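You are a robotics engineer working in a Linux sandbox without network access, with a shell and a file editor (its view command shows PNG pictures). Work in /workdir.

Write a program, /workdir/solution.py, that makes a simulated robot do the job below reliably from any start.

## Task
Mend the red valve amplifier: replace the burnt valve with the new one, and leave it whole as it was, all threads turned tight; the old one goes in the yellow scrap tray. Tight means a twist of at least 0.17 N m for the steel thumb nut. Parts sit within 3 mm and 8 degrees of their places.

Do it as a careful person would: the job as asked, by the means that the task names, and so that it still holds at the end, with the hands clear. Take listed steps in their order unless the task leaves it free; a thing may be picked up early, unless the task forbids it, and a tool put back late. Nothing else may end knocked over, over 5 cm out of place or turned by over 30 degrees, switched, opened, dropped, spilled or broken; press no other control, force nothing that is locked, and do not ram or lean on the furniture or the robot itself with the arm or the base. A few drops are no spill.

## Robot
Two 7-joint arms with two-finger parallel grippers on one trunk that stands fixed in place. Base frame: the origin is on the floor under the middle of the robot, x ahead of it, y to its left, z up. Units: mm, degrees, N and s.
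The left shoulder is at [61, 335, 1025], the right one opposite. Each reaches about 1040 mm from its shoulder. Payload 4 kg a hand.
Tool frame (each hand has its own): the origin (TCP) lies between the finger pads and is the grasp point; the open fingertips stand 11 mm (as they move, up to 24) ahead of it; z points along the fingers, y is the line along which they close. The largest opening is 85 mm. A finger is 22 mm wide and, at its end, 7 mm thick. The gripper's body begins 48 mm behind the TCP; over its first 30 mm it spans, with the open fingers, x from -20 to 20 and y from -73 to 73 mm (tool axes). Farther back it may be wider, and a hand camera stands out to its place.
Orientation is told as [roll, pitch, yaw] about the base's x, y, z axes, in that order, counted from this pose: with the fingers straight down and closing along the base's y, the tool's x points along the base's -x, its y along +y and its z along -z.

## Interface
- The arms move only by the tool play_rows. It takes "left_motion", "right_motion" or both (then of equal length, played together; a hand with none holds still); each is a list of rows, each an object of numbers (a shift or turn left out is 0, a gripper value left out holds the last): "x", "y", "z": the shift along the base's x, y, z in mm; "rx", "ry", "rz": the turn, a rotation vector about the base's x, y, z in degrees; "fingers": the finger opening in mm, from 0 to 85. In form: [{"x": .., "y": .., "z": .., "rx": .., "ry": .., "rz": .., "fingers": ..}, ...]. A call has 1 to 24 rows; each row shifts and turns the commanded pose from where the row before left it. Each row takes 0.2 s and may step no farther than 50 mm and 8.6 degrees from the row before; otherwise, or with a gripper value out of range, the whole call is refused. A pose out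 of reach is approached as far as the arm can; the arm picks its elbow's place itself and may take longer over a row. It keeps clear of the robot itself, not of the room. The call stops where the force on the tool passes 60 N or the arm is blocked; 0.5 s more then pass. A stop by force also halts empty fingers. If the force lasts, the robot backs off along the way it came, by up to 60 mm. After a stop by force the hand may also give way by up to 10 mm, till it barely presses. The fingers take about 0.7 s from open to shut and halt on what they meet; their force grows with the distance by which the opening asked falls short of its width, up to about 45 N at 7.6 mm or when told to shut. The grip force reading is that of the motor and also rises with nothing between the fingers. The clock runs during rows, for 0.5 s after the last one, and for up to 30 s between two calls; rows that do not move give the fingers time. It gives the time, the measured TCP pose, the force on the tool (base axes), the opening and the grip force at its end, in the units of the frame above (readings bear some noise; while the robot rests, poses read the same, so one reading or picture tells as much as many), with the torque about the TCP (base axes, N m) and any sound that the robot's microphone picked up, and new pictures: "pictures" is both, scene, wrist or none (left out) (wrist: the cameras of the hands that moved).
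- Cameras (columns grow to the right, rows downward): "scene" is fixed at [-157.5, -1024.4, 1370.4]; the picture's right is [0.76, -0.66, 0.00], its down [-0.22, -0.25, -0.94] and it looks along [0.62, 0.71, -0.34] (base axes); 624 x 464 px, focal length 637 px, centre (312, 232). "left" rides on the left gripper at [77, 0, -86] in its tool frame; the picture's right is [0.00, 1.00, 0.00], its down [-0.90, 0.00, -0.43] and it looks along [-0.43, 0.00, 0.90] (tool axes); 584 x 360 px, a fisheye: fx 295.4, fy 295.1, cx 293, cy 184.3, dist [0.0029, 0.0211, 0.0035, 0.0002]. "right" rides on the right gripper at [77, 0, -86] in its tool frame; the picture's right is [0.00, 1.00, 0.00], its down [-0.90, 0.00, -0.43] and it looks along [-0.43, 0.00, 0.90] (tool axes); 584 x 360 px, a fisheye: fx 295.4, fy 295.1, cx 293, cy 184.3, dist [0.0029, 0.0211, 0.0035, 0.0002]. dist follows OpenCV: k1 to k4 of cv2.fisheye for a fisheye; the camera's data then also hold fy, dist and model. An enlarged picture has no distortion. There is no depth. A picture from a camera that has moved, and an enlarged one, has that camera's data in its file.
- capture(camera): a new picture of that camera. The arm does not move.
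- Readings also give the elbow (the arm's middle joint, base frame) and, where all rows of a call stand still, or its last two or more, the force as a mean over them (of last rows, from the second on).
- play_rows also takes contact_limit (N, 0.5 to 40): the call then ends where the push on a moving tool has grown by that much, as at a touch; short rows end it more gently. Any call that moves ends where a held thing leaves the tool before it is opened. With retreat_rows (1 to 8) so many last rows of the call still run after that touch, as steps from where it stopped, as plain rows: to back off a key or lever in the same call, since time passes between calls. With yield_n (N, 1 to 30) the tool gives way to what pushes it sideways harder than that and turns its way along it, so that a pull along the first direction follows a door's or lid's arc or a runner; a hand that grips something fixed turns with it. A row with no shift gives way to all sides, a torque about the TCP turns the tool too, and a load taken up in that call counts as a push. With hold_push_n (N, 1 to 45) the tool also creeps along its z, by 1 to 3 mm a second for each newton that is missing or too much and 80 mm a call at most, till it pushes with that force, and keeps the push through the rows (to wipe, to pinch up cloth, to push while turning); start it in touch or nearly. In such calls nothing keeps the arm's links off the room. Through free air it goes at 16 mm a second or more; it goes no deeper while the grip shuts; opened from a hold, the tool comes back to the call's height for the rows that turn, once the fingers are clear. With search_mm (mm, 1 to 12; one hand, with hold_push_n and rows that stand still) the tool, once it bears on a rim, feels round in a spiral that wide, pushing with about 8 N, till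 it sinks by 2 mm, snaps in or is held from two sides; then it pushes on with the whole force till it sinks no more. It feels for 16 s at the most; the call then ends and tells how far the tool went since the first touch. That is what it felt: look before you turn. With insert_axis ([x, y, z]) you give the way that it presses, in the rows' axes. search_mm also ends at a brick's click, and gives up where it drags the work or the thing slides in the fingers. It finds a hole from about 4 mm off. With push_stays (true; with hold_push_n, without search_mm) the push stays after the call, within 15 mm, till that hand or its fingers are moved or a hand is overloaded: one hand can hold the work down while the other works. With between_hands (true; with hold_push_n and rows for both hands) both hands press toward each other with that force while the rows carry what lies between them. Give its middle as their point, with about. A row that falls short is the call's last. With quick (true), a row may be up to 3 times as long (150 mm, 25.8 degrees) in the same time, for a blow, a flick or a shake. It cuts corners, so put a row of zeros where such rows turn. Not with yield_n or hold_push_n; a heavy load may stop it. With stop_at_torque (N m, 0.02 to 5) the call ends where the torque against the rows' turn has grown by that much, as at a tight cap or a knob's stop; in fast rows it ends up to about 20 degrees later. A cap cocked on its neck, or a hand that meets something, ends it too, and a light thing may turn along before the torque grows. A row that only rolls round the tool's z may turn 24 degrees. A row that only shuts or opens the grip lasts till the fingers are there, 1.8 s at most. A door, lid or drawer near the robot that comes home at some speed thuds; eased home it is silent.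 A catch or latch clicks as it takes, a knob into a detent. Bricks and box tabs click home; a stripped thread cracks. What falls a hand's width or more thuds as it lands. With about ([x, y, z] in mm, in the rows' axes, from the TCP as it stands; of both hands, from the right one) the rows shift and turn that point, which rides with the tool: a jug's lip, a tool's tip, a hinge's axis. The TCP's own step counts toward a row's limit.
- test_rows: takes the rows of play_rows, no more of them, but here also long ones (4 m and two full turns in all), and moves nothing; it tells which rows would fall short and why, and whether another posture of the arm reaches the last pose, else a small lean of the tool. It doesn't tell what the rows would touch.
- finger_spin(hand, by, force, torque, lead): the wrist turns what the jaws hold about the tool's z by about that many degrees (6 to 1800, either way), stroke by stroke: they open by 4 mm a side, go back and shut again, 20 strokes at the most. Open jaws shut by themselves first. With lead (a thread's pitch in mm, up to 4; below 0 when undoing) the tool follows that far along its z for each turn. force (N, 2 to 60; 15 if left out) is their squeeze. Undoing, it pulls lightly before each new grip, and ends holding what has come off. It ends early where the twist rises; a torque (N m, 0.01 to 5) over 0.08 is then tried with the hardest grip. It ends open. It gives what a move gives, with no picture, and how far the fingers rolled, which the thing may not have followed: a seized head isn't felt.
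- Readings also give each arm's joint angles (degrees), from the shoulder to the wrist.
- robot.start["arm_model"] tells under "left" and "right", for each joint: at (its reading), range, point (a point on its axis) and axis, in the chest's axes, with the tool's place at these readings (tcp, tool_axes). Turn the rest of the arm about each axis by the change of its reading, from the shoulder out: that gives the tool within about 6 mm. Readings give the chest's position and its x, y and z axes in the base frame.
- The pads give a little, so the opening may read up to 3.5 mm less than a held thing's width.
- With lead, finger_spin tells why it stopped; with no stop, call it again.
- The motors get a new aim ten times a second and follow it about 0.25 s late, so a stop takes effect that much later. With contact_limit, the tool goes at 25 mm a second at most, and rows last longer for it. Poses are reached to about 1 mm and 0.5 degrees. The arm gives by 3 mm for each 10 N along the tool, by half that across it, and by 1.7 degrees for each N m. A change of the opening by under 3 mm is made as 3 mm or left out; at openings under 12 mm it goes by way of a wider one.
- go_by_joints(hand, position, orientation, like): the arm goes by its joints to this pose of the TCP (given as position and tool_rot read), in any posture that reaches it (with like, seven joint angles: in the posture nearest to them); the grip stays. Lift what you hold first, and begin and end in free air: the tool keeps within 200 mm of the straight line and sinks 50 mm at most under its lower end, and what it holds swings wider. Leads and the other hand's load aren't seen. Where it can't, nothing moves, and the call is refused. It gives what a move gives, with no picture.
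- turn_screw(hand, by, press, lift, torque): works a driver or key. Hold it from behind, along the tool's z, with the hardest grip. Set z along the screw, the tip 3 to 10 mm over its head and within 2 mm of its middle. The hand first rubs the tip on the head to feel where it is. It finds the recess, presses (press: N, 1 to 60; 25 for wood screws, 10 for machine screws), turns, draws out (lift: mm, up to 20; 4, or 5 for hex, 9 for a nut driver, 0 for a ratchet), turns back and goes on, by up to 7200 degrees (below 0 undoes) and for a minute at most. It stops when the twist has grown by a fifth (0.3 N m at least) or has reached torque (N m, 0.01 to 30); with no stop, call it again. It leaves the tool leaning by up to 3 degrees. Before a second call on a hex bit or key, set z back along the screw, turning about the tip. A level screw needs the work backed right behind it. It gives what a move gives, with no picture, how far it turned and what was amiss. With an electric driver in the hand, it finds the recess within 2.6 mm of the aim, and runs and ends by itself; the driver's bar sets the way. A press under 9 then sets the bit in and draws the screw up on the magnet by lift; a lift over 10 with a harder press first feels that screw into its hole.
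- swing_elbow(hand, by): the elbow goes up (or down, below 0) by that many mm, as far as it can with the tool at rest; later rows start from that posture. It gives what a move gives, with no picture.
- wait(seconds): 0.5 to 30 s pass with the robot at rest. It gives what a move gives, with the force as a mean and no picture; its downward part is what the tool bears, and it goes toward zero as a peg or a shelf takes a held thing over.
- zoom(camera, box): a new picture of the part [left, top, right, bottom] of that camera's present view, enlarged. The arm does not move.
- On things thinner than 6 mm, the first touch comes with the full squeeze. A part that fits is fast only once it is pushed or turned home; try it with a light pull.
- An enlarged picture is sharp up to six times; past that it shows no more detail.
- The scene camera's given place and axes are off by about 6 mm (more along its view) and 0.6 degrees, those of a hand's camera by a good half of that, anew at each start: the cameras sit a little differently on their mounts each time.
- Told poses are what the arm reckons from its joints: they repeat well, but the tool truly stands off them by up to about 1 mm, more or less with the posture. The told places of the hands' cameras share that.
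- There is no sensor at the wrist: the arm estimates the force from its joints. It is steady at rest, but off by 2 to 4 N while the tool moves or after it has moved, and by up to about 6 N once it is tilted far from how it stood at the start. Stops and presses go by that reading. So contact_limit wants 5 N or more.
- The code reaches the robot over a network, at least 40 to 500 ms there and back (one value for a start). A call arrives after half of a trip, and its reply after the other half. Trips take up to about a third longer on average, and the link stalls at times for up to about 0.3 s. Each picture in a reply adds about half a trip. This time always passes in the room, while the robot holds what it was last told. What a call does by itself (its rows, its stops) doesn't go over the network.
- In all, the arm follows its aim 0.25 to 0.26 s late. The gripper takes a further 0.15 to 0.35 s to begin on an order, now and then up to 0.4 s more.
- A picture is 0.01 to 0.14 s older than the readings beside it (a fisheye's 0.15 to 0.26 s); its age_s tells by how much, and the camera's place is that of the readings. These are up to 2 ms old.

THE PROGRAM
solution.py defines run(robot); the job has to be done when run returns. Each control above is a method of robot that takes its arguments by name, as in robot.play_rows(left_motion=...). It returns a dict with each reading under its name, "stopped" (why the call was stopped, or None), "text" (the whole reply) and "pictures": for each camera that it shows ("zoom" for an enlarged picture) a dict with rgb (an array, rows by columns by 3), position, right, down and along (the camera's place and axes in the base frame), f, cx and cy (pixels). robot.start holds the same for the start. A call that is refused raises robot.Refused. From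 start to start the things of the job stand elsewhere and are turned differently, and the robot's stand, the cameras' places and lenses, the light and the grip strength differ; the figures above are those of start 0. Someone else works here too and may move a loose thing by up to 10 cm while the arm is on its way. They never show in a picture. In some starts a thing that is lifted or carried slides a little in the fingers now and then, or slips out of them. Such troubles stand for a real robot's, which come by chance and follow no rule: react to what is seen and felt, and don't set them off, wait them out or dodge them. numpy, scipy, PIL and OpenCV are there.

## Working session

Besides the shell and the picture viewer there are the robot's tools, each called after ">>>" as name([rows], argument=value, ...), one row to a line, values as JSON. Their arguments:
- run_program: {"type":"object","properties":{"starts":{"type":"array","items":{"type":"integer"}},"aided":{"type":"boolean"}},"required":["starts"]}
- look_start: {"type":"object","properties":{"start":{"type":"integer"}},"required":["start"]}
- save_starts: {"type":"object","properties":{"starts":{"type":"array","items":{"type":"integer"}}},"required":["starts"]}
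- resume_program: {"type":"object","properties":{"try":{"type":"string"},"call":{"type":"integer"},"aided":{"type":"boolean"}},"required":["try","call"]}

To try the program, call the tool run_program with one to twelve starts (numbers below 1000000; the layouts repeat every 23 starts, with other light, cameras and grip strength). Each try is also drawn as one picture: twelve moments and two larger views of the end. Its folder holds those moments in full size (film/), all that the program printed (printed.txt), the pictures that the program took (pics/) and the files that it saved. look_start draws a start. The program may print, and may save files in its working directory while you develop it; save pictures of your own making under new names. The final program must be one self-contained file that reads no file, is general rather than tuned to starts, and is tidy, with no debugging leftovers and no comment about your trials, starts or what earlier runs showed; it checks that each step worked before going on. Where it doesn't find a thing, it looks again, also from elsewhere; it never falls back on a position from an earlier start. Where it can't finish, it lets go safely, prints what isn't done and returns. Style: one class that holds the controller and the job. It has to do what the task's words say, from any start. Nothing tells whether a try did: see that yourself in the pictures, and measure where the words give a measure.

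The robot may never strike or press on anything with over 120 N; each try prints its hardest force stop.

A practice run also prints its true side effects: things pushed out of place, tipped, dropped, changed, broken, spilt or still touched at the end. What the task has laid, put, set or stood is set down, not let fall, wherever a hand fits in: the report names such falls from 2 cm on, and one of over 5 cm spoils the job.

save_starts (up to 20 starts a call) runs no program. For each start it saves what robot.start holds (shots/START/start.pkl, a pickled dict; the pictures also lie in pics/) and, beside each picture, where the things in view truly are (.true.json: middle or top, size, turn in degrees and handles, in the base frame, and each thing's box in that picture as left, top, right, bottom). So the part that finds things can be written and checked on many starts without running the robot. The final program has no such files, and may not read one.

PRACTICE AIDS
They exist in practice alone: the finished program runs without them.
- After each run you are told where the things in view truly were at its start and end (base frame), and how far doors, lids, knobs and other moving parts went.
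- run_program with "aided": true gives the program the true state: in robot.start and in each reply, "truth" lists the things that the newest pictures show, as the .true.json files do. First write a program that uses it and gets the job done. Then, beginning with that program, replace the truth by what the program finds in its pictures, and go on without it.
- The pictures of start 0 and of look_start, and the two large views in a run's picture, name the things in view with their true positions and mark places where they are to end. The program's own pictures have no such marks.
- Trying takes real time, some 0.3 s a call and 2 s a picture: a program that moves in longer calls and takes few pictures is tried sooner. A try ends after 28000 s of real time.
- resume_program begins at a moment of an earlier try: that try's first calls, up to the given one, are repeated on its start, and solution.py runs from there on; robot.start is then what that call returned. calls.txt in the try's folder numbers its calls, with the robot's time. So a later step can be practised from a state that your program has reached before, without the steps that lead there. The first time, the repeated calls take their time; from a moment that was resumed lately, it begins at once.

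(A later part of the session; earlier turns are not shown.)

```bash
cd /workdir && cat build.sh && wc -l src/* dev/* && cat src/p0_head.py src/p1_geometry.py src/p2_parts.py
```

```text
#!/bin/bash
# build.sh            -> final ; build.sh dev [LAST] [RESUME]
cd /workdir
cat src/p0_head.py src/p1_geometry.py src/p2_parts.py src/p3_vision.py src/p4_job.py > solution.py
if [ "$1" = dev ]; then cat dev/hooks.py >> solution.py; echo "LAST = ${2:-None}" >> solution.py; if [ -n "$3" ]; then echo "RESUME = '/workdir/runs/$3.pkl'" >> solution.py; else echo "RESUME = None" >> solution.py; fi; [ -f dev/extra.py ] && cat dev/extra.py >> solution.py; fi
python -m py_compile solution.py && wc -l solution.py
   25 src/p0_head.py
  107 src/p1_geometry.py
   64 src/p2_parts.py
  273 src/p3_vision.py
  695 src/p4_job.py
   96 dev/base.py
   97 dev/collect.py
   19 dev/e1.py
   20 dev/e10.py
    8 dev/e11.py
   11 dev/e2.py
    9 dev/e3.py
   17 dev/e4.py
   24 dev/e5.py
   17 dev/e6.py
   55 dev/e7.py
   12 dev/e8.py
   13 dev/e9.py
   82 dev/hooks.py
   73 dev/off.py
 1717 total
"""Mends the valve amplifier.

The thumb nuts and the guard come off and are parked on the table, the burnt valve is laid in the
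scrap tray, the new one is pushed into the socket, and guard and nuts go back on. Things are found
by laying the edges of their shapes onto the pictures of the hands' cameras. Units: mm, degrees, N.
"""
from collections import namedtuple
from types import SimpleNamespace

import cv2
import numpy as np
from numpy.linalg import inv, norm
from scipy import ndimage
from scipy.spatial.transform import Rotation

HANDS = ('right', 'left')
DOWN = np.diag([-1., 1., -1.])
ROW_KEYS = ('x', 'y', 'z', 'rx', 'ry', 'rz')
ROW_TURN = 7.5
UPPER_ARM, FOREARM, WRIST, STRETCH = 421, 314.5, 309.5, 728
JOINT_SIGNS = {'left': (-1, 1, 1, 1, 1, 1, 1), 'right': (1, 1, -1, 1, -1, 1, -1)}
MOUNT_DOUBT = (4, 4, 4, .4, .4, .4)
POSE_DOUBT = (.5, .5, .5, .1, .1, .1)
SEEN, SURE = .5, .65

# ---------------------------------------------------------------- geometry
# A pose is a 4 x 4 matrix; the helpers also take stacks of poses.

def frame(rotation=np.eye(3), position=(0, 0, 0)):
    rotation, position = np.asarray(rotation, float), np.asarray(position, float)
    pose = np.zeros(np.broadcast_shapes(rotation.shape[:-2], position.shape[:-1]) + (4, 4))
    pose[..., :3, :3], pose[..., :3, 3], pose[..., 3, 3] = rotation, position, 1
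    return pose


def shift(x=0, y=0, z=0):
    return frame(position=np.stack(np.broadcast_arrays(x, y, z), -1))


def turn(axis, degrees):
    """A turn about 'x', 'y' or 'z'."""
    angle = np.radians(degrees)
    pose = frame(position=np.zeros(np.shape(angle) + (3,)))
    i, j = {'x': (1, 2), 'y': (2, 0), 'z': (0, 1)}[axis]
    pose[..., i, i] = pose[..., j, j] = np.cos(angle)
    pose[..., j, i], pose[..., i, j] = np.sin(angle), -np.sin(angle)
    return pose


def nudge(six):
    """A small motion: three shifts in mm and a rotation vector in degrees."""
    return frame(Rotation.from_rotvec(six[3:], degrees=True).as_matrix(), six[:3])


def place(pose, points):
    return np.asarray(points, float) @ np.swapaxes(pose[..., :3, :3], -1, -2) + (
        pose[..., :3, 3] if pose.ndim == 2 else pose[..., None, :3, 3])


def where(pose):
    return pose[..., :3, 3]


def between(a, b):
    """The shift and the rotation vector, in base axes, that lead from a to b."""
    rotation = Rotation.from_matrix(b[:3, :3] @ a[:3, :3].T)
    return np.r_[where(b) - where(a), rotation.as_rotvec(degrees=True)]


def heading(vector):
    return np.degrees(np.arctan2(vector[..., 1], vector[..., 0]))


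def tilt(pose):
    """How far the z axis of a pose is from upright."""
    return np.degrees(np.arccos(np.clip(pose[..., 2, 2], -1, 1)))


def wrapped(degrees):
    return (degrees + 180) % 360 - 180


def pointing(azimuth, lean, roll):
    """The tool leaning out of straight down toward an azimuth; roll 180 has the camera on top."""
    return turn('z', azimuth) @ turn('y', -np.asarray(lean)) @ frame(DOWN) @ turn('z', roll)


def combinations(*ranges):
    return [values.ravel() for values in np.meshgrid(*ranges, indexing='ij')]


def sweep(a, b, step, extra_roll=0):
    """Poses from a to b: the tool's z swings the shortest way while the tool rolls about it."""
    swing = Rotation.align_vectors([b[:3, 2]], [a[:3, 2]])[0]
    rest = (swing.as_matrix() @ a[:3, :3]).T @ b[:3, :3]
    roll = heading(rest[:, 0])
    roll -= 360 * extra_roll * (1 if roll > 0 else -1)
    angle = np.hypot(np.degrees(swing.magnitude()), roll)
    count = int(np.ceil(max(norm(where(b) - where(a)) / step, angle / ROW_TURN, 1)))
    part = np.arange(1, count + 1) / count
    rotation = Rotation.from_rotvec(np.outer(part, swing.as_rotvec())).as_matrix() @ a[:3, :3]
    return frame(rotation, where(a) + np.outer(part, where(b) - where(a))) @ turn('z', part * roll)


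def as_rows(start, poses):
    steps = [between(a, b) for a, b in zip([start, *poses[:-1]], poses)]
    return [dict(zip(ROW_KEYS, map(float, step))) for step in steps]


def posture(hand, shoulder, poses, swivel):
    """Joint angles for tool poses, with the elbow swung outward from the top by swivel degrees.

    Also gives the distance from the shoulder to the wrist, and the elbow's place."""
    side = 1 if hand == 'left' else -1
    span = where(poses) - WRIST * poses[..., :3, 2] - shoulder
    stretch = norm(span, axis=-1, keepdims=True)
    along = span / stretch
    outward = np.cross([0, 0, 1], along)
    outward /= norm(outward, axis=-1, keepdims=True)
    upward = np.cross(along, outward)
    ahead = np.clip((UPPER_ARM ** 2 - FOREARM ** 2 + stretch ** 2) / (2 * stretch), -UPPER_ARM, UPPER_ARM - 1)
    swivel = np.radians(swivel)
    upper = ahead * along + np.sqrt(UPPER_ARM ** 2 - ahead ** 2) * (
        np.cos(swivel) * upward + side * np.sin(swivel) * outward)
    link, angles = frame(), []
    for direction in upper, span - upper, poses[..., :3, 2]:
        local = np.einsum('...ji,...j->...i', link[..., :3, :3], direction)
        bend = np.degrees(np.arctan2(norm(local[..., :2], axis=-1), local[..., 2]))
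        link = link @ turn('z', heading(local)) @ turn('y', bend)
        angles += [heading(local), bend]
    angles.append(heading(np.einsum('...ji,...j->...i', link[..., :3, :3], poses[..., :3, 0])) + 180)
    return wrapped(np.stack(angles, -1) * JOINT_SIGNS[hand]), stretch[..., 0], shoulder + upper


# ---------------------------------------------------------------- the parts
# A solid stands upright in its thing's frame. It has a middle, half widths, and a rounding of its
# corners and of its top; it shows the edges of its top, foot and sides that 'tfs' names.
Solid = namedtuple('Solid', 'x y a b foot top shows corner dome', defaults=('', 0, 0))
# A kind of thing has grips (tool poses in its frame), spins that leave it the same, and stances
# in which it rests on a level surface, each with the height at which its outline then lies.
Kind = namedtuple('Kind', 'solids middle size stances grips spins width lift', defaults=(None,) * 4)


def cylinder(x, y, radius, foot, top, shows='', dome=0):
    return Solid(x, y, radius, radius, foot, top, shows, radius, dome)


def moved(solids, pose):
    x, y, z = where(pose)
    return [part._replace(x=part.x + x, y=part.y + y, foot=part.foot + z, top=part.top + z) for part in solids]


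def headings(step, span=360):
    return turn('z', np.arange(0, span, step))


def lying(radius, length):
    return shift(z=radius) @ headings(10) @ turn('y', 90) @ shift(z=-length / 2), radius


def grips(heights, depth, leans, azimuths=(0,)):
    """Tool poses that have a point of the thing's axis between the pads, depth ahead of the tool's origin."""
    height, lean, azimuth, roll = combinations(heights, leans, azimuths, (0, 180))
    return shift(z=height) @ pointing(azimuth, lean, roll) @ shift(z=-depth)


TABLE_HEIGHT, CHASSIS_HEIGHT, TRAY_FLOOR = 750, 46, 4
STUD_X, STUD_HEIGHT, FLANGE = 126, 14, 3
SOCKET, IN_HOLDER = shift(46, 0, 1.5), shift(z=14)
PITCH, STROKE, TIGHT = .8, 62, .3

CHASSIS = Solid(0, 35.5, 159.6, 83.8, -CHASSIS_HEIGHT, -1, 't')
AMPLIFIER = Kind(
    [CHASSIS, Solid(-10, -54, 95, 9, -36, -10), cylinder(-8, 88, 12, 0, 52),
     Solid(76, 90.5, 43, 12.4, 0, 51, 't'), Solid(76, 90, 33, 23, 0, 44),
     Solid(-85.7, 90.5, 35, 12.4, 0, 43, 't'), Solid(-86, 90, 27, 23, 0, 37),
     cylinder(-STUD_X, 0, 2.5, 0, STUD_HEIGHT), cylinder(STUD_X, 0, 2.5, 0, STUD_HEIGHT),
     cylinder(-20, 0, 11.5, 0, 62), cylinder(-60, 0, 11.5, 0, 62), cylinder(46, 0, 17, 0, 11)],
    (0, 35, 0), 200, [(shift(z=CHASSIS_HEIGHT) @ headings(4), CHASSIS_HEIGHT)])
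GUARD = Kind(
    [Solid(0, 0, 88.4, 27.7, 0, 88, 'ts'), Solid(0, 0, 142, 18, 0, FLANGE, 't')],
    (0, 0, 50), 145, [(headings(5, 180), 88)], grips([74], 4, (-30, -15, 0, 15, 30)), headings(360), 56, 100)
NUT = Kind(
    [cylinder(0, 0, 12.6, 0, 16, 't')],
    (0, 0, 8), 20, [(headings(360), 16), lying(12.4, 16)], grips([8], 20, (0, 45)), headings(15), 24, 50)
VALVE = Kind(
    [cylinder(0, 0, 15.9, 11, 28.2, 'tfs'), cylinder(0, 0, 14.9, 28.2, 79, 'ts', 14.9),
     cylinder(0, 0, 9.2, 0, 11, 's')],
    (0, 0, 39.5), 45, [lying(15.5, 79)], grips((45, 52), 16, range(0, 91, 15)), headings(15), 30, 60)
HOLDER = Kind(
    [Solid(0, 0, 27.6, 27.6, 0, 25, 't'), cylinder(0, 0, 10.3, 24, 25, 't')],
    (0, 0, 20), 45, [(headings(8, 90), 25)], grips([18], 12, (-20, 0, 20), (0, 90)), headings(360), 55, 40)
TRAY = Kind(
    [Solid(0, 0, 62, 72, 0, TRAY_FLOOR)] + [Solid(x, 0, 1.3, 66, 0, 30, 't') for x in (-61.2, 61.2)]
    + [Solid(0, y, 56, 1.3, 0, 30, 't') for y in (-71.2, 71.2)],
    (0, 0, 20), 100, [(headings(5, 180), 30)])
```

```bash
cd /workdir && cat src/p3_vision.py
```

```text
# ---------------------------------------------------------------- shapes

def distance(solids, points):
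    """The signed distance from points to the nearest of the solids, all in one frame."""
    nearest = np.full(points.shape[:-1], np.inf, np.float32)
    x, y, z = np.moveaxis(points.astype(np.float32), -1, 0)
    for part in solids:
        across, along = abs(x - part.x) - (part.a - part.corner), abs(y - part.y) - (part.b - part.corner)
        wall = np.hypot(across.clip(0), along.clip(0)) + np.maximum(across, along).clip(None, 0)
        wall = wall - part.corner + part.dome
        end = np.maximum(part.foot - z, z - part.top + part.dome)
        gap = np.hypot(wall.clip(0), end.clip(0)) + np.maximum(wall, end).clip(None, 0) - part.dome
        nearest = np.minimum(nearest, gap)
    return nearest


def edges(part, eye):
    """The rims and the outline of a solid as seen from an eye, as pairs of end points."""
    arc = np.linspace(0, 90, 8 if part.corner else 1) + np.arange(0, 360, 90)[:, None]
    signs = np.array([[1, 1], [-1, 1], [-1, -1], [1, -1]])[:, None]
    ring = signs * [part.a - part.corner, part.b - part.corner] + [part.x, part.y]
    ring = (ring + part.corner * np.stack([np.cos(np.radians(arc)), np.sin(np.radians(arc))], -1)).reshape(-1, 2)
    ring = ring[norm(np.roll(ring, -1, 0) - ring, axis=1) > .01]
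    side = np.roll(ring, -1, 0) - ring
    facing = ((eye[:2] - ring) * side[:, ::-1] * [1, -1]).sum(1) > 0
    upright = (facing != np.roll(facing, 1)) | (part.corner == 0)
    foot, top = (np.c_[ring, np.full(len(ring), z)] for z in (part.foot, part.top - part.dome))
    loops = [foot, top]
    if part.dome:
        centre = np.array([part.x, part.y, part.top - part.dome])
        near = part.dome / norm(eye - centre)
        toward = Rotation.align_vectors([eye - centre], [[0, 0, 1]])[0]
        circle = turn('z', np.arange(0, 360, 12))[:, :3, 0] * np.sqrt(1 - near ** 2) + [0, 0, near]
        loops[1] = centre + part.dome * toward.apply(circle)
    lines = {'t': np.stack([loops[1], np.roll(loops[1], -1, 0)], 1),
             'f': np.stack([loops[0], np.roll(loops[0], -1, 0)], 1),
             's': np.stack([foot[upright], top[upright]], 1)}
    return np.concatenate([lines[kind] for kind in part.shows])


def samples(solids, eye, count):
    """Points along the edges of each solid that the solids do not hide, and the edges' directions."""
    found = []
    for lines in (edges(part, eye) for part in solids if part.shows):
        length = norm(lines[:, 1] - lines[:, 0], axis=1)
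        ends = np.cumsum(length)
        marks = np.arange(.5, ends[-1], max(ends[-1] / count, 1))
        index = np.searchsorted(ends, marks)
        directions = (lines[index, 1] - lines[index, 0]) / length[index, None]
        found.append(np.c_[lines[index, 1] - directions * (ends[index] - marks)[:, None], directions])
    points, directions = np.hsplit(np.concatenate(found), 2)
    shown = ~hidden(solids, points, eye) & (distance(solids, points) > -.3)
    return points[shown], directions[shown]


def hidden(solids, points, eye):
    rays = eye - points
    rays /= norm(rays, axis=1, keepdims=True)
    steps = np.r_[1, 2, 3.5, 5:30:3, 32:130:7]
    return (distance(solids, points[:, None] + rays[:, None] * steps[:, None]) < -.35).any(1)


def body_points(solids):
    """Points that fill the solids."""
    found = []
    for part in solids:
        limits = (part.x - part.a, part.x + part.a), (part.y - part.b, part.y + part.b), (part.foot, part.top)
        points = np.transpose(combinations(*(np.linspace(a, b, int((b - a) / 22) + 3) for a, b in limits)))
        found.append(points[distance([part], points) < .1])
    return np.concatenate(found)


def hand_spheres(width):
    """The gripper with its camera and the wrist as spheres in the tool frame: x, y, z, radius."""
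    half, tip = width / 2, fingertip(width)
    side = [(x, half + 3.75, tip - back, 3.75) for x in (-7.5, 0, 7.5) for back in (3.5, 10, 17)]
    side += [(x, half + y, tip, 0) for x in (-11, 11) for y in (.5, 7)]
    side += [(x, half + y, tip - back, r) for x in (-5, 5) for y, back, r in ((7, 26, 7), (9, 38, 9))]
    side += [(x, y, z, 12) for x in (-7, 7) for y, z in
             ((half + 20, tip - 52), (half / 2 + 38, -48), (55, -68), (25, -48), (35, -68))]
    middle = [(0, 0, -68, 20), (0, 0, -100, 42), (0, 0, -130, 46), (0, 0, -160, 52), (0, 0, -200, 50),
              (0, 0, -250, 55), (0, 0, -WRIST, 62), (82, 0, -96, 26), (60, 0, -125, 28), (40, 0, -150, 32)]
    return np.concatenate([side, np.multiply(side, [1, -1, 1, 1]), middle])


def fingertip(width):
    """How far the fingertips stand ahead of the tool's origin."""
    return np.sqrt(57.5 ** 2 - (width / 2 - 5.5) ** 2) - 33


# ---------------------------------------------------------------- pictures

def pixels(lens, points):
    """Where points, given in the camera's frame, show in its picture."""
    x, y, z = np.moveaxis(points, -1, 0)
    if lens.get('dist') is None:
        scale = 1 / np.maximum(z, 1)
    else:
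        off_axis = np.hypot(x, y) + 1e-6
        angle = np.arctan2(off_axis, z)
        scale = angle * np.polyval([*lens['dist'][::-1], 1], angle ** 2) / off_axis
    return np.stack([lens['cx'] + lens['f'] * x * scale, lens['cy'] + lens.get('fy', lens['f']) * y * scale], -1)


def lookup(image, uv):
    """The image's values at any array of pixel places; 0 outside of it."""
    flat = uv.reshape(-1, 2).astype(np.float32) - .5
    grid = np.resize(flat, (len(flat) // 2048 + 1, 2048, 2))
    values = cv2.remap(image, grid, None, cv2.INTER_LINEAR)
    return values.reshape(-1, image.shape[2])[:len(flat)].reshape(uv.shape[:-1] + image.shape[2:])


def inside(view, uv, border):
    return ((uv > border) & (uv < np.array(view.image.shape[1::-1]) - border)).all(-1)


def edge_field(image):
    """The direction of the edges as a double angle, about 1 long on clear ones."""
    smooth = np.log(cv2.GaussianBlur(image, (0, 0), 1.2) + 12)
    gx, gy = (cv2.Sobel(smooth, -1, *order) / 8 for order in ((1, 0), (0, 1)))
    field = np.dstack([(gx ** 2 - gy ** 2).sum(2), 2 * (gx * gy).sum(2)])
    return field / (norm(field, axis=2, keepdims=True) + .04 ** 2)


def edge_offsets(image, uv, normals, reach):
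    """How far along its normal each point lies from the likeliest edge, and how clear that edge is."""
    span = int(np.clip(reach * 1.5, 3, 60))
    steps = np.arange(-span - 2., span + 3)
    lines = uv[:, None] + steps[:, None] * normals[:, None]
    left, right = (lookup(image, lines + side * normals[:, None, ::-1] * [1, -1]) for side in (-1.2, 1.2))
    profile = (left + right) / 2
    slope = norm(profile[:, 2:] - profile[:, :-2], axis=2) / 2
    askew = norm(left - right, axis=2)[:, 2:-2] / 2.4
    before, peak, after = slope[:, :-2], slope[:, 1:-1], slope[:, 2:]
    contrast = (peak - 1.5 * askew).clip(0) / (norm(profile[:, 2:-2], axis=2) + 40)
    clear = contrast ** 2 / (contrast ** 2 + .015 ** 2) * (peak >= before) * (peak > after)
    offsets = steps[2:-2] + (after - before) / np.maximum(4 * peak - 2 * before - 2 * after, 1e-3) * (clear > 0)
    best = np.argmax(clear * contrast ** .25 * np.exp(-(offsets / reach) ** 2), 1)
    return offsets[np.arange(len(uv)), best], clear[np.arange(len(uv)), best]


def camera_pose(picture):
    return frame(np.c_[picture['right'], picture['down'], picture['along']], picture['position'])


def as_view(picture, mount, spheres):
    """A picture made ready for measuring, with a mask of what the robot's own spheres leave free."""
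    pose = camera_pose(picture) @ mount
    free = np.ones(picture['rgb'].shape[:2] + (1,), np.float32)
    centres = place(inv(pose), spheres[:, :3])
    for centre, radius in zip(centres, spheres[:, 3] + 3):
        if centre[2] > radius + 15:
            toward = Rotation.align_vectors([centre], [[0, 0, 1]])[0]
            rim = centre + toward.apply(turn('z', np.arange(0, 360, 30))[:, :3, 0]) * radius
            cv2.fillConvexPoly(free, pixels(picture, rim).clip(-5000, 5000).astype(np.int32), 0)
    return SimpleNamespace(lens=picture, pose=pose, free=free, fields={}, image=picture['rgb'].astype(np.float32))


def image_of(view, points):
    return pixels(view.lens, place(inv(view.pose), points))


def sight(view, solids, pose, others):
    """A view with the edge points of solids that it shows and the edges' directions, in the base frame."""
    eye = where(view.pose)
    points, directions = samples(solids, place(inv(pose), eye), 100)
    points, directions = place(pose, points), directions @ pose[:3, :3].T
    uv = image_of(view, points)
    shown = inside(view, uv, 8) & (lookup(view.free, uv)[:, 0] > .9)
    for other in others:
        local = inv(other.pose)
        shown &= ~hidden(other.kind.solids, place(local, points), place(local, eye))
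    return view, points[shown], directions[shown]


def normals_in_picture(tangents):
    return tangents[..., ::-1] * [1, -1] / (norm(tangents, axis=-1, keepdims=True) + 1e-9)


def agreement(view, uv, normals, blur):
    """How well the picture's edges run across the normals, for each row of pixel places."""
    if blur not in view.fields:
        view.fields[blur] = cv2.GaussianBlur(edge_field(view.image) * view.free, (0, 0), blur)
    x, y = normals.T
    return lookup(view.fields[blur], uv).reshape(len(uv), -1) @ np.c_[x * x - y * y, 2 * x * y].ravel()


def align(sights, about, doubt, search, mount_doubt=(0,) * 6):
    """Lay edge points onto the edges in their pictures, from up to search mm off.

    The points move together, about a frame and by about the doubt of each of its six freedoms; each
    view may move a little, and all of them with their camera on its mount. Gives the points' motion,
    the camera's motion, and for each view the share of its points that then lie on an edge."""
    doubts = np.array([doubt, mount_doubt] + [POSE_DOUBT] * len(sights), float)
    guess = np.zeros(doubts.shape)

    def project(view, points, values):
        return pixels(view.lens, place(inv(view.pose @ nudge(values[6:])) @ about @ nudge(values[:6]) @ inv(about), points))

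    for stage, reach in enumerate([search, 3, 3, 2, 1.5, 1, 1]):
        table = []
        for number, (view, points, directions) in enumerate(sights):
            shares = np.zeros((2, len(doubts)))
            shares[0, 0] = shares[1, 1] = shares[1, 2 + number] = 1
            values = (shares @ (guess * doubts)).ravel()
            uv = project(view, points, values)
            normals = normals_in_picture(project(view, points + directions, values) - uv)
            scale = view.lens['f'] / norm(where(about) - where(view.pose))
            window = max(scale * (reach if stage else 3), 1.5)
            if stage:
                offsets, clear = edge_offsets(view.image, uv, normals, window)
            else:
                blur = max(1, round(scale))
                shifts = np.transpose(combinations(*[np.arange(-reach * scale, reach * scale, blur)] * 2))
                best = np.argmax(agreement(view, uv + shifts[:, None], normals, blur))
                offsets, clear = normals @ shifts[best], np.ones(len(uv))
            slopes = [((project(view, points, values + .01 * unit) - uv) * normals).sum(1) / .01 for unit in np.eye(12)]
            slopes = np.einsum('kin,kp,pi->npi', np.reshape(slopes, (2, 6, -1)), shares, doubts)
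            table.append(np.c_[slopes.reshape(len(uv), -1) / window, offsets / window, clear, 0 * clear + number])
        table = np.concatenate(table)
        slopes, (offsets, clear, number) = table[:, :-3], table[:, -3:].T
        step = np.zeros(guess.size)
        for width in (1, .7, .5, .35, .25) if stage else (10,):
            weighted = slopes.T * clear / (1 + ((offsets - slopes @ step) / width) ** 2) ** 2
            step = np.linalg.solve(weighted @ slopes + np.eye(guess.size), weighted @ offsets - guess.ravel())
        guess += step.reshape(-1, 6)
    motions = list(map(nudge, guess * doubts))
    hits = clear * (abs(offsets - slopes @ step) < .7)
    support = [hits[number == k].mean() for k in range(len(sights))]
    return about @ motions[0] @ inv(about), motions[1], np.array(support)


def chart(centre, radius, height, cell):
    """A square grid of points on a level plane."""
    steps = np.arange(-radius, radius + cell, cell)
    return np.dstack(np.broadcast_arrays(centre[0] + steps, centre[1] + steps[:, None], height))


def from_above(view, grid):
    """A view redrawn on a grid, and where it shows that grid."""
    uv = image_of(view, grid)
    return lookup(view.image, uv), lookup(view.free, uv)[..., 0] * inside(view, uv, 5)


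def tints(view, grid):
    """For a grid: where a view shows it, its brightness, and the logarithms of red to green and green to blue."""
    picture, shown = from_above(view, grid)
    red, green, blue = np.moveaxis(np.log(picture + 5), 2, 0)
    return shown > .9, picture.max(2), red - green, green - blue


def seek(kind, stances, height, views, centre, radius):
    """The poses near a centre at which a kind's outline at some height fits the views best."""
    cell, half = max(kind.size / 35, 1), min(kind.size, 35) + 5
    grid = chart(centre, radius + half * cell, height, cell)
    pictures, shown = zip(*(from_above(view, grid) for view in views))
    field = sum(edge_field(picture) * part[..., None] for picture, part in zip(pictures, shown))
    field = cv2.GaussianBlur(field / np.maximum(sum(shown), 1)[..., None], (0, 0), 1)
    scores = []
    for stance in stances:
        points, directions = samples(kind.solids, place(inv(stance), [0, 0, 5000]), 300)
        points, (x, y, _) = place(stance, points), stance[:3, :3] @ directions.T
        level = abs(points[:, 2] - height) < 10
        template = np.zeros((2 * half + 1, 2 * half + 1, 2), np.float32)
        columns, rows = np.round(points[level, :2] / cell + half).astype(int).T
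        template[rows, columns] = np.c_[y * y - x * x, -2 * x * y][level]
        scores.append(cv2.matchTemplate(field, template, cv2.TM_CCORR) / (norm(template, axis=2).sum() + 1))
    scores = np.array(scores)
    peaks = np.argwhere(scores == ndimage.maximum_filter(scores, (5, 9, 9), mode='wrap'))
    peaks = peaks[np.argsort(-scores[tuple(peaks.T)])[:40]]
    return [shift(*grid[row + half, column + half, :2]) @ stances[k] for k, row, column in peaks]
```

```bash
cd /workdir && sed -n 1,380p src/p4_job.py
```

```text
def middle(thing):
    return place(thing.pose, thing.kind.middle)


class Repair:
    """Moves the arms, keeps track of the things on the table, and does the job step by step.

    A step that goes wrong raises RuntimeError, and is then begun again from how things stand."""

    def __init__(self, robot):
        self.robot = robot
        self.state = dict(robot.start)
        self.heard = ''
        self.shoulders = {hand: np.add(self.state['arm_model'][hand]['point'][1], self.state['chest position'])
                          for hand in HANDS}
        self.lenses = {hand: robot.start['pictures'][hand] for hand in HANDS}
        self.cameras = {hand: inv(self.tool(hand)) @ camera_pose(self.lenses[hand]) for hand in HANDS}
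        self.mounts = {hand: frame() for hand in HANDS}
        self.hands, self.hand, self.held, self.grip = HANDS, None, None, None
        self.table, self.ground, self.margins = TABLE_HEIGHT, None, None
        self.things = []
        self.amplifier = self.add('amplifier', AMPLIFIER, frame(), True)
        self.guard = self.add('guard', GUARD, frame(), True)
        self.nuts = [self.add(f'{side} thumb nut', NUT, shift(x, 0, FLANGE), True)
                     for side, x in (('right', STUD_X), ('left', -STUD_X))]
        self.burnt = self.add('burnt valve', VALVE, SOCKET, True)
        self.new = self.add('new valve', VALVE, SOCKET)
        self.holder = self.add('valve holder', HOLDER)
        self.tray = self.add('scrap tray', TRAY)

    def add(self, name, kind, seat=None, seated=False, pose=None):
        thing = SimpleNamespace(name=name, kind=kind, seat=seat, seated=seated, pose=pose, hand=None, strokes=0)
        self.things.append(thing)
        return thing

    def others(self, *but):
        return [thing for thing in self.things if thing.pose is not None and not any(thing is one for one in but)]

    # ------------------------------------------------------------ reach and room

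    def tool(self, hand):
        rotation = Rotation.from_euler('xyz', self.state[hand + '_tool_rot'], degrees=True)
        return frame(rotation.as_matrix() @ DOWN, self.state[hand + '_position'])

    def nearest_hand(self, point):
        return min(self.hands, key=lambda hand: norm(point - self.shoulders[hand]))

    def ease(self, hand, poses):
        """How far the arm stays from its limits at tool poses; below 0 where it does not reach."""
        margins = []
        for swivel in 5, 40:
            joints, stretch, _ = posture(hand, self.shoulders[hand], poses, swivel)
            twist, bend, roll = np.moveaxis(joints[..., 4:], -1, 0)
            margins += [STRETCH - stretch, stretch - 330, 140 - abs(twist), 3 * (112 - bend), 3 * (bend - 12),
                        168 - abs(roll)]
        return np.min(margins, 0)

    def within_reach(self, hand, poses):
        """The poses, drawn toward the shoulder as far as the arm's length asks."""
        span = where(poses) - WRIST * poses[..., :3, 2] - self.shoulders[hand]
        level = norm(span[..., :2], axis=-1)
        excess = np.maximum(0, level - np.sqrt(np.maximum(STRETCH ** 2 - span[..., 2] ** 2, 1)))
        return frame(position=-span * [1, 1, 0] * (excess / level)[..., None]) @ poses

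    def gap(self, points, things):
        gaps = [distance(thing.kind.solids, place(inv(thing.pose), points)) for thing in things]
        return np.min(gaps + [np.full(points.shape[:-1], 1000.)], 0)

    def room(self, poses, spheres, slack=0):
        """How far spheres that ride with the tool stay from all else; the table counts as slack farther."""
        centres = place(poses, spheres[:, :3])
        gaps = np.minimum(self.gap(centres, self.others(self.held)), centres[..., 2] - self.table + slack)
        return (gaps - spheres[:, 3]).min(-1)

    def load(self, hand):
        """The hand and what it holds as spheres in the tool's frame."""
        spheres = hand_spheres(self.state[hand + '_width'])
        if self.held is None:
            return spheres
        points = place(inv(self.grip), body_points(self.held.kind.solids))
        return np.r_[spheres, np.c_[points, np.zeros(len(points))]]

    def merit(self, hand, poses, kind):
        """How well the open hand can come down to each of the tool poses; -inf where it cannot."""
        ease = np.minimum(self.ease(hand, poses), self.ease(hand, shift(z=kind.lift) @ poses))
        room = np.where(ease > 0, 8., 0)
        for height in 0, 12, 30:
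            open_ = room > 1
            if open_.any():
                room[open_] = np.minimum(room[open_], self.room(
                    shift(z=height) @ poses[open_], hand_spheres(kind.width + 12), 4))
        return np.where(room > 1, np.minimum(ease, 30) / 30 + room / 4, -np.inf)

    # ------------------------------------------------------------ moving

    def call(self, control, **arguments):
        reply = getattr(self.robot, control)(**arguments)
        self.state.update(reply)
        self.heard += str(reply.get('heard', ''))
        if self.held is not None:
            thing = self.held
            thing.pose = self.tool(self.hand) @ inv(self.grip)
            if self.state[self.hand + '_width'] < thing.kind.width * .55:
                self.held = None
                raise RuntimeError(f'the {thing.name} slipped out of the fingers')
        return reply

    def play(self, rows, **options):
        """Play rows with the hand in use; gives the reason of a stop."""
        for first in range(0, len(rows), 24):
            stopped = self.call('play_rows', **{self.hand + '_motion': rows[first:first + 24]}, **options)['stopped']
            if stopped:
                return stopped

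    def here(self):
        return self.tool(self.hand)

    def fingers(self, opening):
        self.play([{'fingers': float(opening)}, {}])

    def glide(self, goal, step=30, **options):
        return self.play(as_rows(self.here(), sweep(self.here(), goal, step)) + [{}], **options)

    def settle(self, goal):
        for _ in range(3):
            error = between(self.here(), goal)
            if norm(error[:3]) < .6 and norm(error[3:]) < .4:
                break
            self.glide(goal)

    def descend(self, goal, step):
        """Go down to a goal or to a touch; a stop that proves to be no touch is passed."""
        for _ in range(4):
            height = self.here()[2, 3]
            if not self.glide(goal, step, contact_limit=7) or height - self.here()[2, 3] < 1.5:
                break
        return self.here()[2, 3] - goal[2, 3]

    def rise(self, height, step=20):
        self.glide(self.within_reach(self.hand, shift(z=height) @ self.here()), step)

    def use(self, hand):
        """Make a hand the one in use, with the other one out of the way."""
        if self.hand not in (None, hand):
            self.travel(self.rest(self.hand))
        self.hand = hand

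    def rest(self, hand):
        x, y, _ = self.shoulders[hand]
        return shift(x + 480, y * 1.4, self.table + 270) @ pointing(np.sign(y) * 15, 20, 180)

    def jump(self, goal):
        """Go to a pose by the joints, into the arm's easiest posture."""
        like = posture(self.hand, self.shoulders[self.hand], goal, 20)[0]
        angles = Rotation.from_matrix(goal[:3, :3] @ DOWN).as_euler('xyz', degrees=True)
        self.call('go_by_joints', hand=self.hand, position=where(goal).tolist(), orientation=angles.tolist(),
                  like=like.tolist())

    def route(self, goal, level, extra_roll):
        """The legs of a way up to a level, across and down to a goal."""
        start = self.here()
        corners = [start] + [shift(z=max(0, level - pose[2, 3])) @ pose for pose in (start, goal)] + [goal]
        legs = [sweep(a, b, 35, extra_roll * (number == 1)) for number, (a, b) in enumerate(zip(corners, corners[1:]))]
        return [self.within_reach(self.hand, leg) for leg in legs]

    def travel(self, goal):
        """Go to a pose by the lowest way that is clear."""
        spheres, start = self.load(self.hand), self.here()
        ends = np.minimum(self.room(np.array([start, goal]), spheres), 8) - 3
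        for extra_roll in 0, 1:
            for level in np.arange(min(start[2, 3], goal[2, 3]), self.table + 400, 20):
                legs = self.route(goal, level, extra_roll)
                needs = ends[0], 16, ends[1]
                if all(self.room(leg, spheres).min() > need for leg, need in zip(legs, needs)):
                    break
            poses = np.concatenate(legs)
            trial = as_rows(start, poses[::-(len(poses) // 24 + 1)][::-1])
            if 'short' not in self.robot.test_rows(**{self.hand + '_motion': trial})['text']:
                rows = [row for begin, leg in zip([start, legs[0][-1], legs[1][-1]], legs)
                        for row in as_rows(begin, leg) + [{}]]
                break
        else:
            up, across, _ = self.route(goal, self.table + 290, 0)
            self.glide(up[-1])
            self.jump(across[-1])
            rows = as_rows(self.here(), self.within_reach(self.hand, sweep(self.here(), goal, 30)))
        stopped = self.play(rows + [{}])
        if stopped or norm(where(self.here()) - where(goal)) > 15:
            raise RuntimeError(f'the {self.hand} hand did not get there: {stopped}')

    # ------------------------------------------------------------ looking

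    def picture(self, target=None, span=None):
        """A view from the hand in use: the whole one, or one enlarged to a span round a target."""
        hand, tool = self.hand, self.here()
        if span is None:
            picture = self.call('capture', camera=hand)['pictures'][hand]
        else:
            lens, point = self.lenses[hand], place(inv(tool @ self.cameras[hand]), target)
            size = np.array(lens['rgb'].shape[1::-1])
            half = min(lens['f'] * np.arctan(span / norm(point)), size[1] / 2 - 2)
            centre = np.clip(pixels(lens, point), half + 1, size - half - 1)
            picture = self.call('zoom', camera=hand, box=[*(centre - half).tolist(), *(centre + half).tolist()])
            picture = picture['pictures']['zoom']
        spheres = hand_spheres(self.state[hand + '_width'])
        return as_view(picture, self.mounts[hand], np.c_[place(tool, spheres[:, :3]), spheres[:, 3]])

    def look(self, hand, target, span, side=0, roll=0, whole=False):
        """A view of a target from one side, with the hand leaning so that its shadow falls short."""
        self.use(hand)
        if self.state[hand + '_width'] < 80:
            self.fingers(85)
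        azimuth, lean, back = combinations(range(-90, 91, 15), range(20, 71, 5), range(0, 161, 40))
        poses = shift(*target) @ pointing(heading(target - self.shoulders[hand]) + azimuth, lean, 180 + roll)
        poses = poses @ shift(z=-back - np.clip(1.5 * span, 150, 300))
        cost = abs(azimuth - side) / 30 + abs(lean - 35) / 10 + back / 50 + 100 * (self.ease(hand, poses) < 5)
        for index in np.argsort(cost)[:80]:
            if cost[index] < 100 and self.room(poses[index], hand_spheres(85)) > 25:
                self.travel(poses[index])
                return self.picture(target, None if whole else span)
        raise RuntimeError(f'the {hand} hand cannot look there')

    def looks(self, hand, target, span):
        return [self.look(hand, target, span, side, side) for side in (-30, 30)]

    def surface(self, point):
        """The height of what a thing would rest on at a point."""
        for thing, part in (self.amplifier, CHASSIS), (self.tray, TRAY.solids[0]):
            if thing.pose is not None:
                x, y, _ = place(inv(thing.pose), point)
                if abs(x - part.x) < part.a and abs(y - part.y) < part.b:
                    return thing.pose[2, 3] + max(part.top, 0)
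        return self.table

    def fitted(self, kind, pose, views, others, doubt=(8, 8, .5, 0, 0, 8)):
        """A pose laid onto the views, and how well they bear it out."""
        for search in max(kind.size / 16, 5), 1:
            sights = [sight(view, kind.solids, pose, others) for view in views]
            if min(len(points) for _, points, _ in sights) < 25:
                return 0, pose
            centre = np.concatenate([points for _, points, _ in sights]).mean(0)
            motion, _, support = align(sights, shift(*centre), doubt, search)
            pose = motion @ pose
            if support.mean() < .3:
                break
        return support.mean(), pose

    def spot(self, thing, views, centre, radius):
        """Find a thing near a centre in views; tells whether it is there."""
        kind, parts = thing.kind, [thing]
        if thing is self.amplifier:
            parts = [part for part in self.things if part.seated]
            kind = kind._replace(solids=[solid for part in parts for solid in moved(part.kind.solids, part.seat)])
        others = self.others(*parts)
        best = (0, None) if thing.pose is None else self.fitted(kind, thing.pose, views, others)
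        if best[0] < SURE:
            surfaces = {self.table} | {self.surface(point) for point in chart(centre, radius, 0, 25).reshape(-1, 3)}
            for surface in surfaces if kind.grips is not None else [self.table]:
                for stances, height in kind.stances:
                    poses = seek(kind, shift(z=surface) @ stances, surface + height, views, centre, radius)
                    poses = [pose for pose in poses if self.plausible(thing, pose, surface, others)]
                    best = max([best] + [self.fitted(kind, pose, views, others) for pose in poses[:5]],
                               key=lambda fit: fit[0])
        if best[0] < SEEN:
            return False
        for part in parts:
            part.pose = best[1] @ part.seat if thing is self.amplifier else best[1]
        return True

    def plausible(self, thing, pose, surface, others):
        """Whether a thing could rest at a pose: on that surface, and within nothing else."""
        if thing.kind.grips is not None and abs(self.surface(place(pose, thing.kind.middle)) - surface) > 2:
            return False
        return self.gap(place(pose, body_points(thing.kind.solids)), others).min() > -6

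    def scan(self, thing, hand, centre, radius, focus=None):
        """Look for a thing from two sides; the new valve is sought together with its holder."""
        hand = hand or self.nearest_hand(centre)
        if focus is not None:
            return self.spot(thing, self.looks(hand, place(thing.pose, focus), 110), middle(thing), radius)
        if thing is not self.new:
            return self.spot(thing, self.looks(hand, centre, radius + thing.kind.size), centre, radius)
        views = self.looks(hand, centre, max(radius + VALVE.size, 100))
        last, self.new.pose = self.new.pose, None
        self.spot(self.holder, views, centre, max(radius, 90))
        if self.holder.pose is not None:
            support, pose = self.fitted(VALVE, self.holder.pose @ IN_HOLDER, views, self.others())
            last = pose if support > SEEN else last
        self.new.pose = last
        return self.spot(self.new, views, centre, radius)

    def locate(self, thing, hand=None, focus=None, hint=None):
        """Find a thing afresh: where it was, then round about, and at last all over the table."""
        if thing.pose is not None:
            hint = middle(thing)
            hint[2] = self.surface(hint) + 20
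            if self.scan(thing, hand, middle(thing) if thing.seated else hint, 25, focus):
                return
        areas = chart(hint, 600, self.table + 20, 200).reshape(-1, 3)
        areas = [area for area in sorted(areas, key=lambda area: norm(area - hint)) if self.worth_a_look(area)]
        for area in [hint] + areas:
            if self.scan(thing, None, area, 130) and self.scan(thing, hand, middle(thing), 25, focus):
                return
        raise RuntimeError(f'the {thing.name} is nowhere to be seen')

    def worth_a_look(self, point):
        near = norm(point - self.shoulders[self.nearest_hand(point)]) < 950 and point[0] > 250
        return near and (self.margins is None or self.margin(chart(point, 80, 0, 40)).max() > 15)

    def inspect(self):
        """Measure how the held thing sits in the fingers."""
        thing, tool = self.held, self.here()
        view = self.picture(middle(thing), thing.kind.size + 20)
        found = sight(view, thing.kind.solids, thing.pose, [])
        if len(found[1]) > 20:
            motion, _, support = align([found], tool @ shift(z=12), (3, .2, 3, .3, 3, .3), 8)
            if support[0] > SEEN:
                thing.pose = motion @ thing.pose
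                self.grip = inv(thing.pose) @ tool

    # ------------------------------------------------------------ getting to know the table

    def survey(self):
        grid = chart((650, 0), 900, self.table + CHASSIS_HEIGHT, 10)
        redness = 0
        for picture in self.robot.start['pictures'].values():
            shown, bright, red, yellow = tints(as_view(picture, frame(), np.zeros((0, 4))), grid)
            redness += ndimage.gaussian_filter(1. * (shown & (bright > 50) & (red > .55) & (red > 2 * yellow)), 8)
        hint = grid[np.unravel_index(np.argmax(redness), redness.shape)]
        reach = {hand: norm(hint - self.shoulders[hand]) for hand in HANDS}
        self.hands = [hand for hand in HANDS if reach[hand] < min(reach.values()) + 250]
        for self.hand in self.hands:
            self.jump(self.rest(self.hand))
        self.hand = None
        self.locate(self.amplifier, hint=hint)
        views = []
        for hand in sorted(self.hands, key=lambda hand: hand != self.hand):
            ends = [nut for nut in self.nuts if self.nearest_hand(middle(nut)) == hand]
            self.calibrate(hand, middle(min(self.nuts, key=lambda nut: norm(middle(nut) - self.shoulders[hand]))))
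            for nut in ends:
                for beyond, side in (1.5, -20), (3.2, 20):
                    target = place(self.amplifier.pose, [nut.seat[0, 3] * beyond, 70, -CHASSIS_HEIGHT])
                    views.append(self.look(hand, target, 200, side, whole=True))
        tray = self.map_table(views)
        self.locate(self.tray, hint=tray)
        self.locate(self.new, hint=place(self.amplifier.pose, [330, 40, 20 - CHASSIS_HEIGHT]))
        if self.holder.pose is None:
            self.locate(self.holder, hint=middle(self.new))

    def calibrate(self, hand, target):
        """Learn how a camera sits on its hand, from views of the amplifier all round a target."""
        parts = [part for part in self.things if part.seated]
        solids = [solid for part in parts for solid in moved(part.kind.solids, part.seat)]
        views = [self.look(hand, target, 115, side, roll) for side, roll in ((-45, -80), (0, 0), (45, 80))]
        sights = [sight(view, solids, self.amplifier.pose, []) for view in views]
        motion, mount, support = align(sights, shift(*target), (10, 10, 1, 0, 0, 3), 14, MOUNT_DOUBT)
        if support.min() < SEEN:
            raise RuntimeError('the amplifier is not where it was')
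        self.mounts[hand] = self.mounts[hand] @ mount
        for part in parts:
            part.pose = motion @ part.pose
        self.table = self.amplifier.pose[2, 3] - CHASSIS_HEIGHT

    def map_table(self, views):
        """Note where the table is bare and where cloth lies; gives the place that looks most like the tray."""
        self.ground = chart(middle(self.amplifier), 900, self.table, 5)
        near = norm(self.ground - middle(self.amplifier), axis=2) < 450
        bare, blue, yellow = np.zeros((3,) + near.shape, bool)
        for view in views:
            shown, bright, warm, golden = tints(view, self.ground)
            shown &= norm(self.ground - where(view.pose), axis=2) < 2 * (view.pose[2, 3] - self.table)
            wood = shown & near & (bright > 70) & (abs(warm - .3) < .2) & (abs(golden - .5) < .4)
            bright, warm, golden = (values - np.median(values[wood]) for values in (np.log(bright + 5), warm, golden))
            bare |= shown & (bright > -.75) & (abs(warm) < .17) & (abs(golden + .05) < .3)
            blue |= shown & (bright > -1.2) & (warm + golden < -1.2)
            yellow |= shown & (bright > -.6) & (golden > .35) & (warm < 0)
        labels, _ = ndimage.label(ndimage.binary_opening(ndimage.median_filter(bare, 3), iterations=2))
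        self.margins = 5 * ndimage.distance_transform_edt(labels == np.bincount(labels[labels > 0]).argmax())
```

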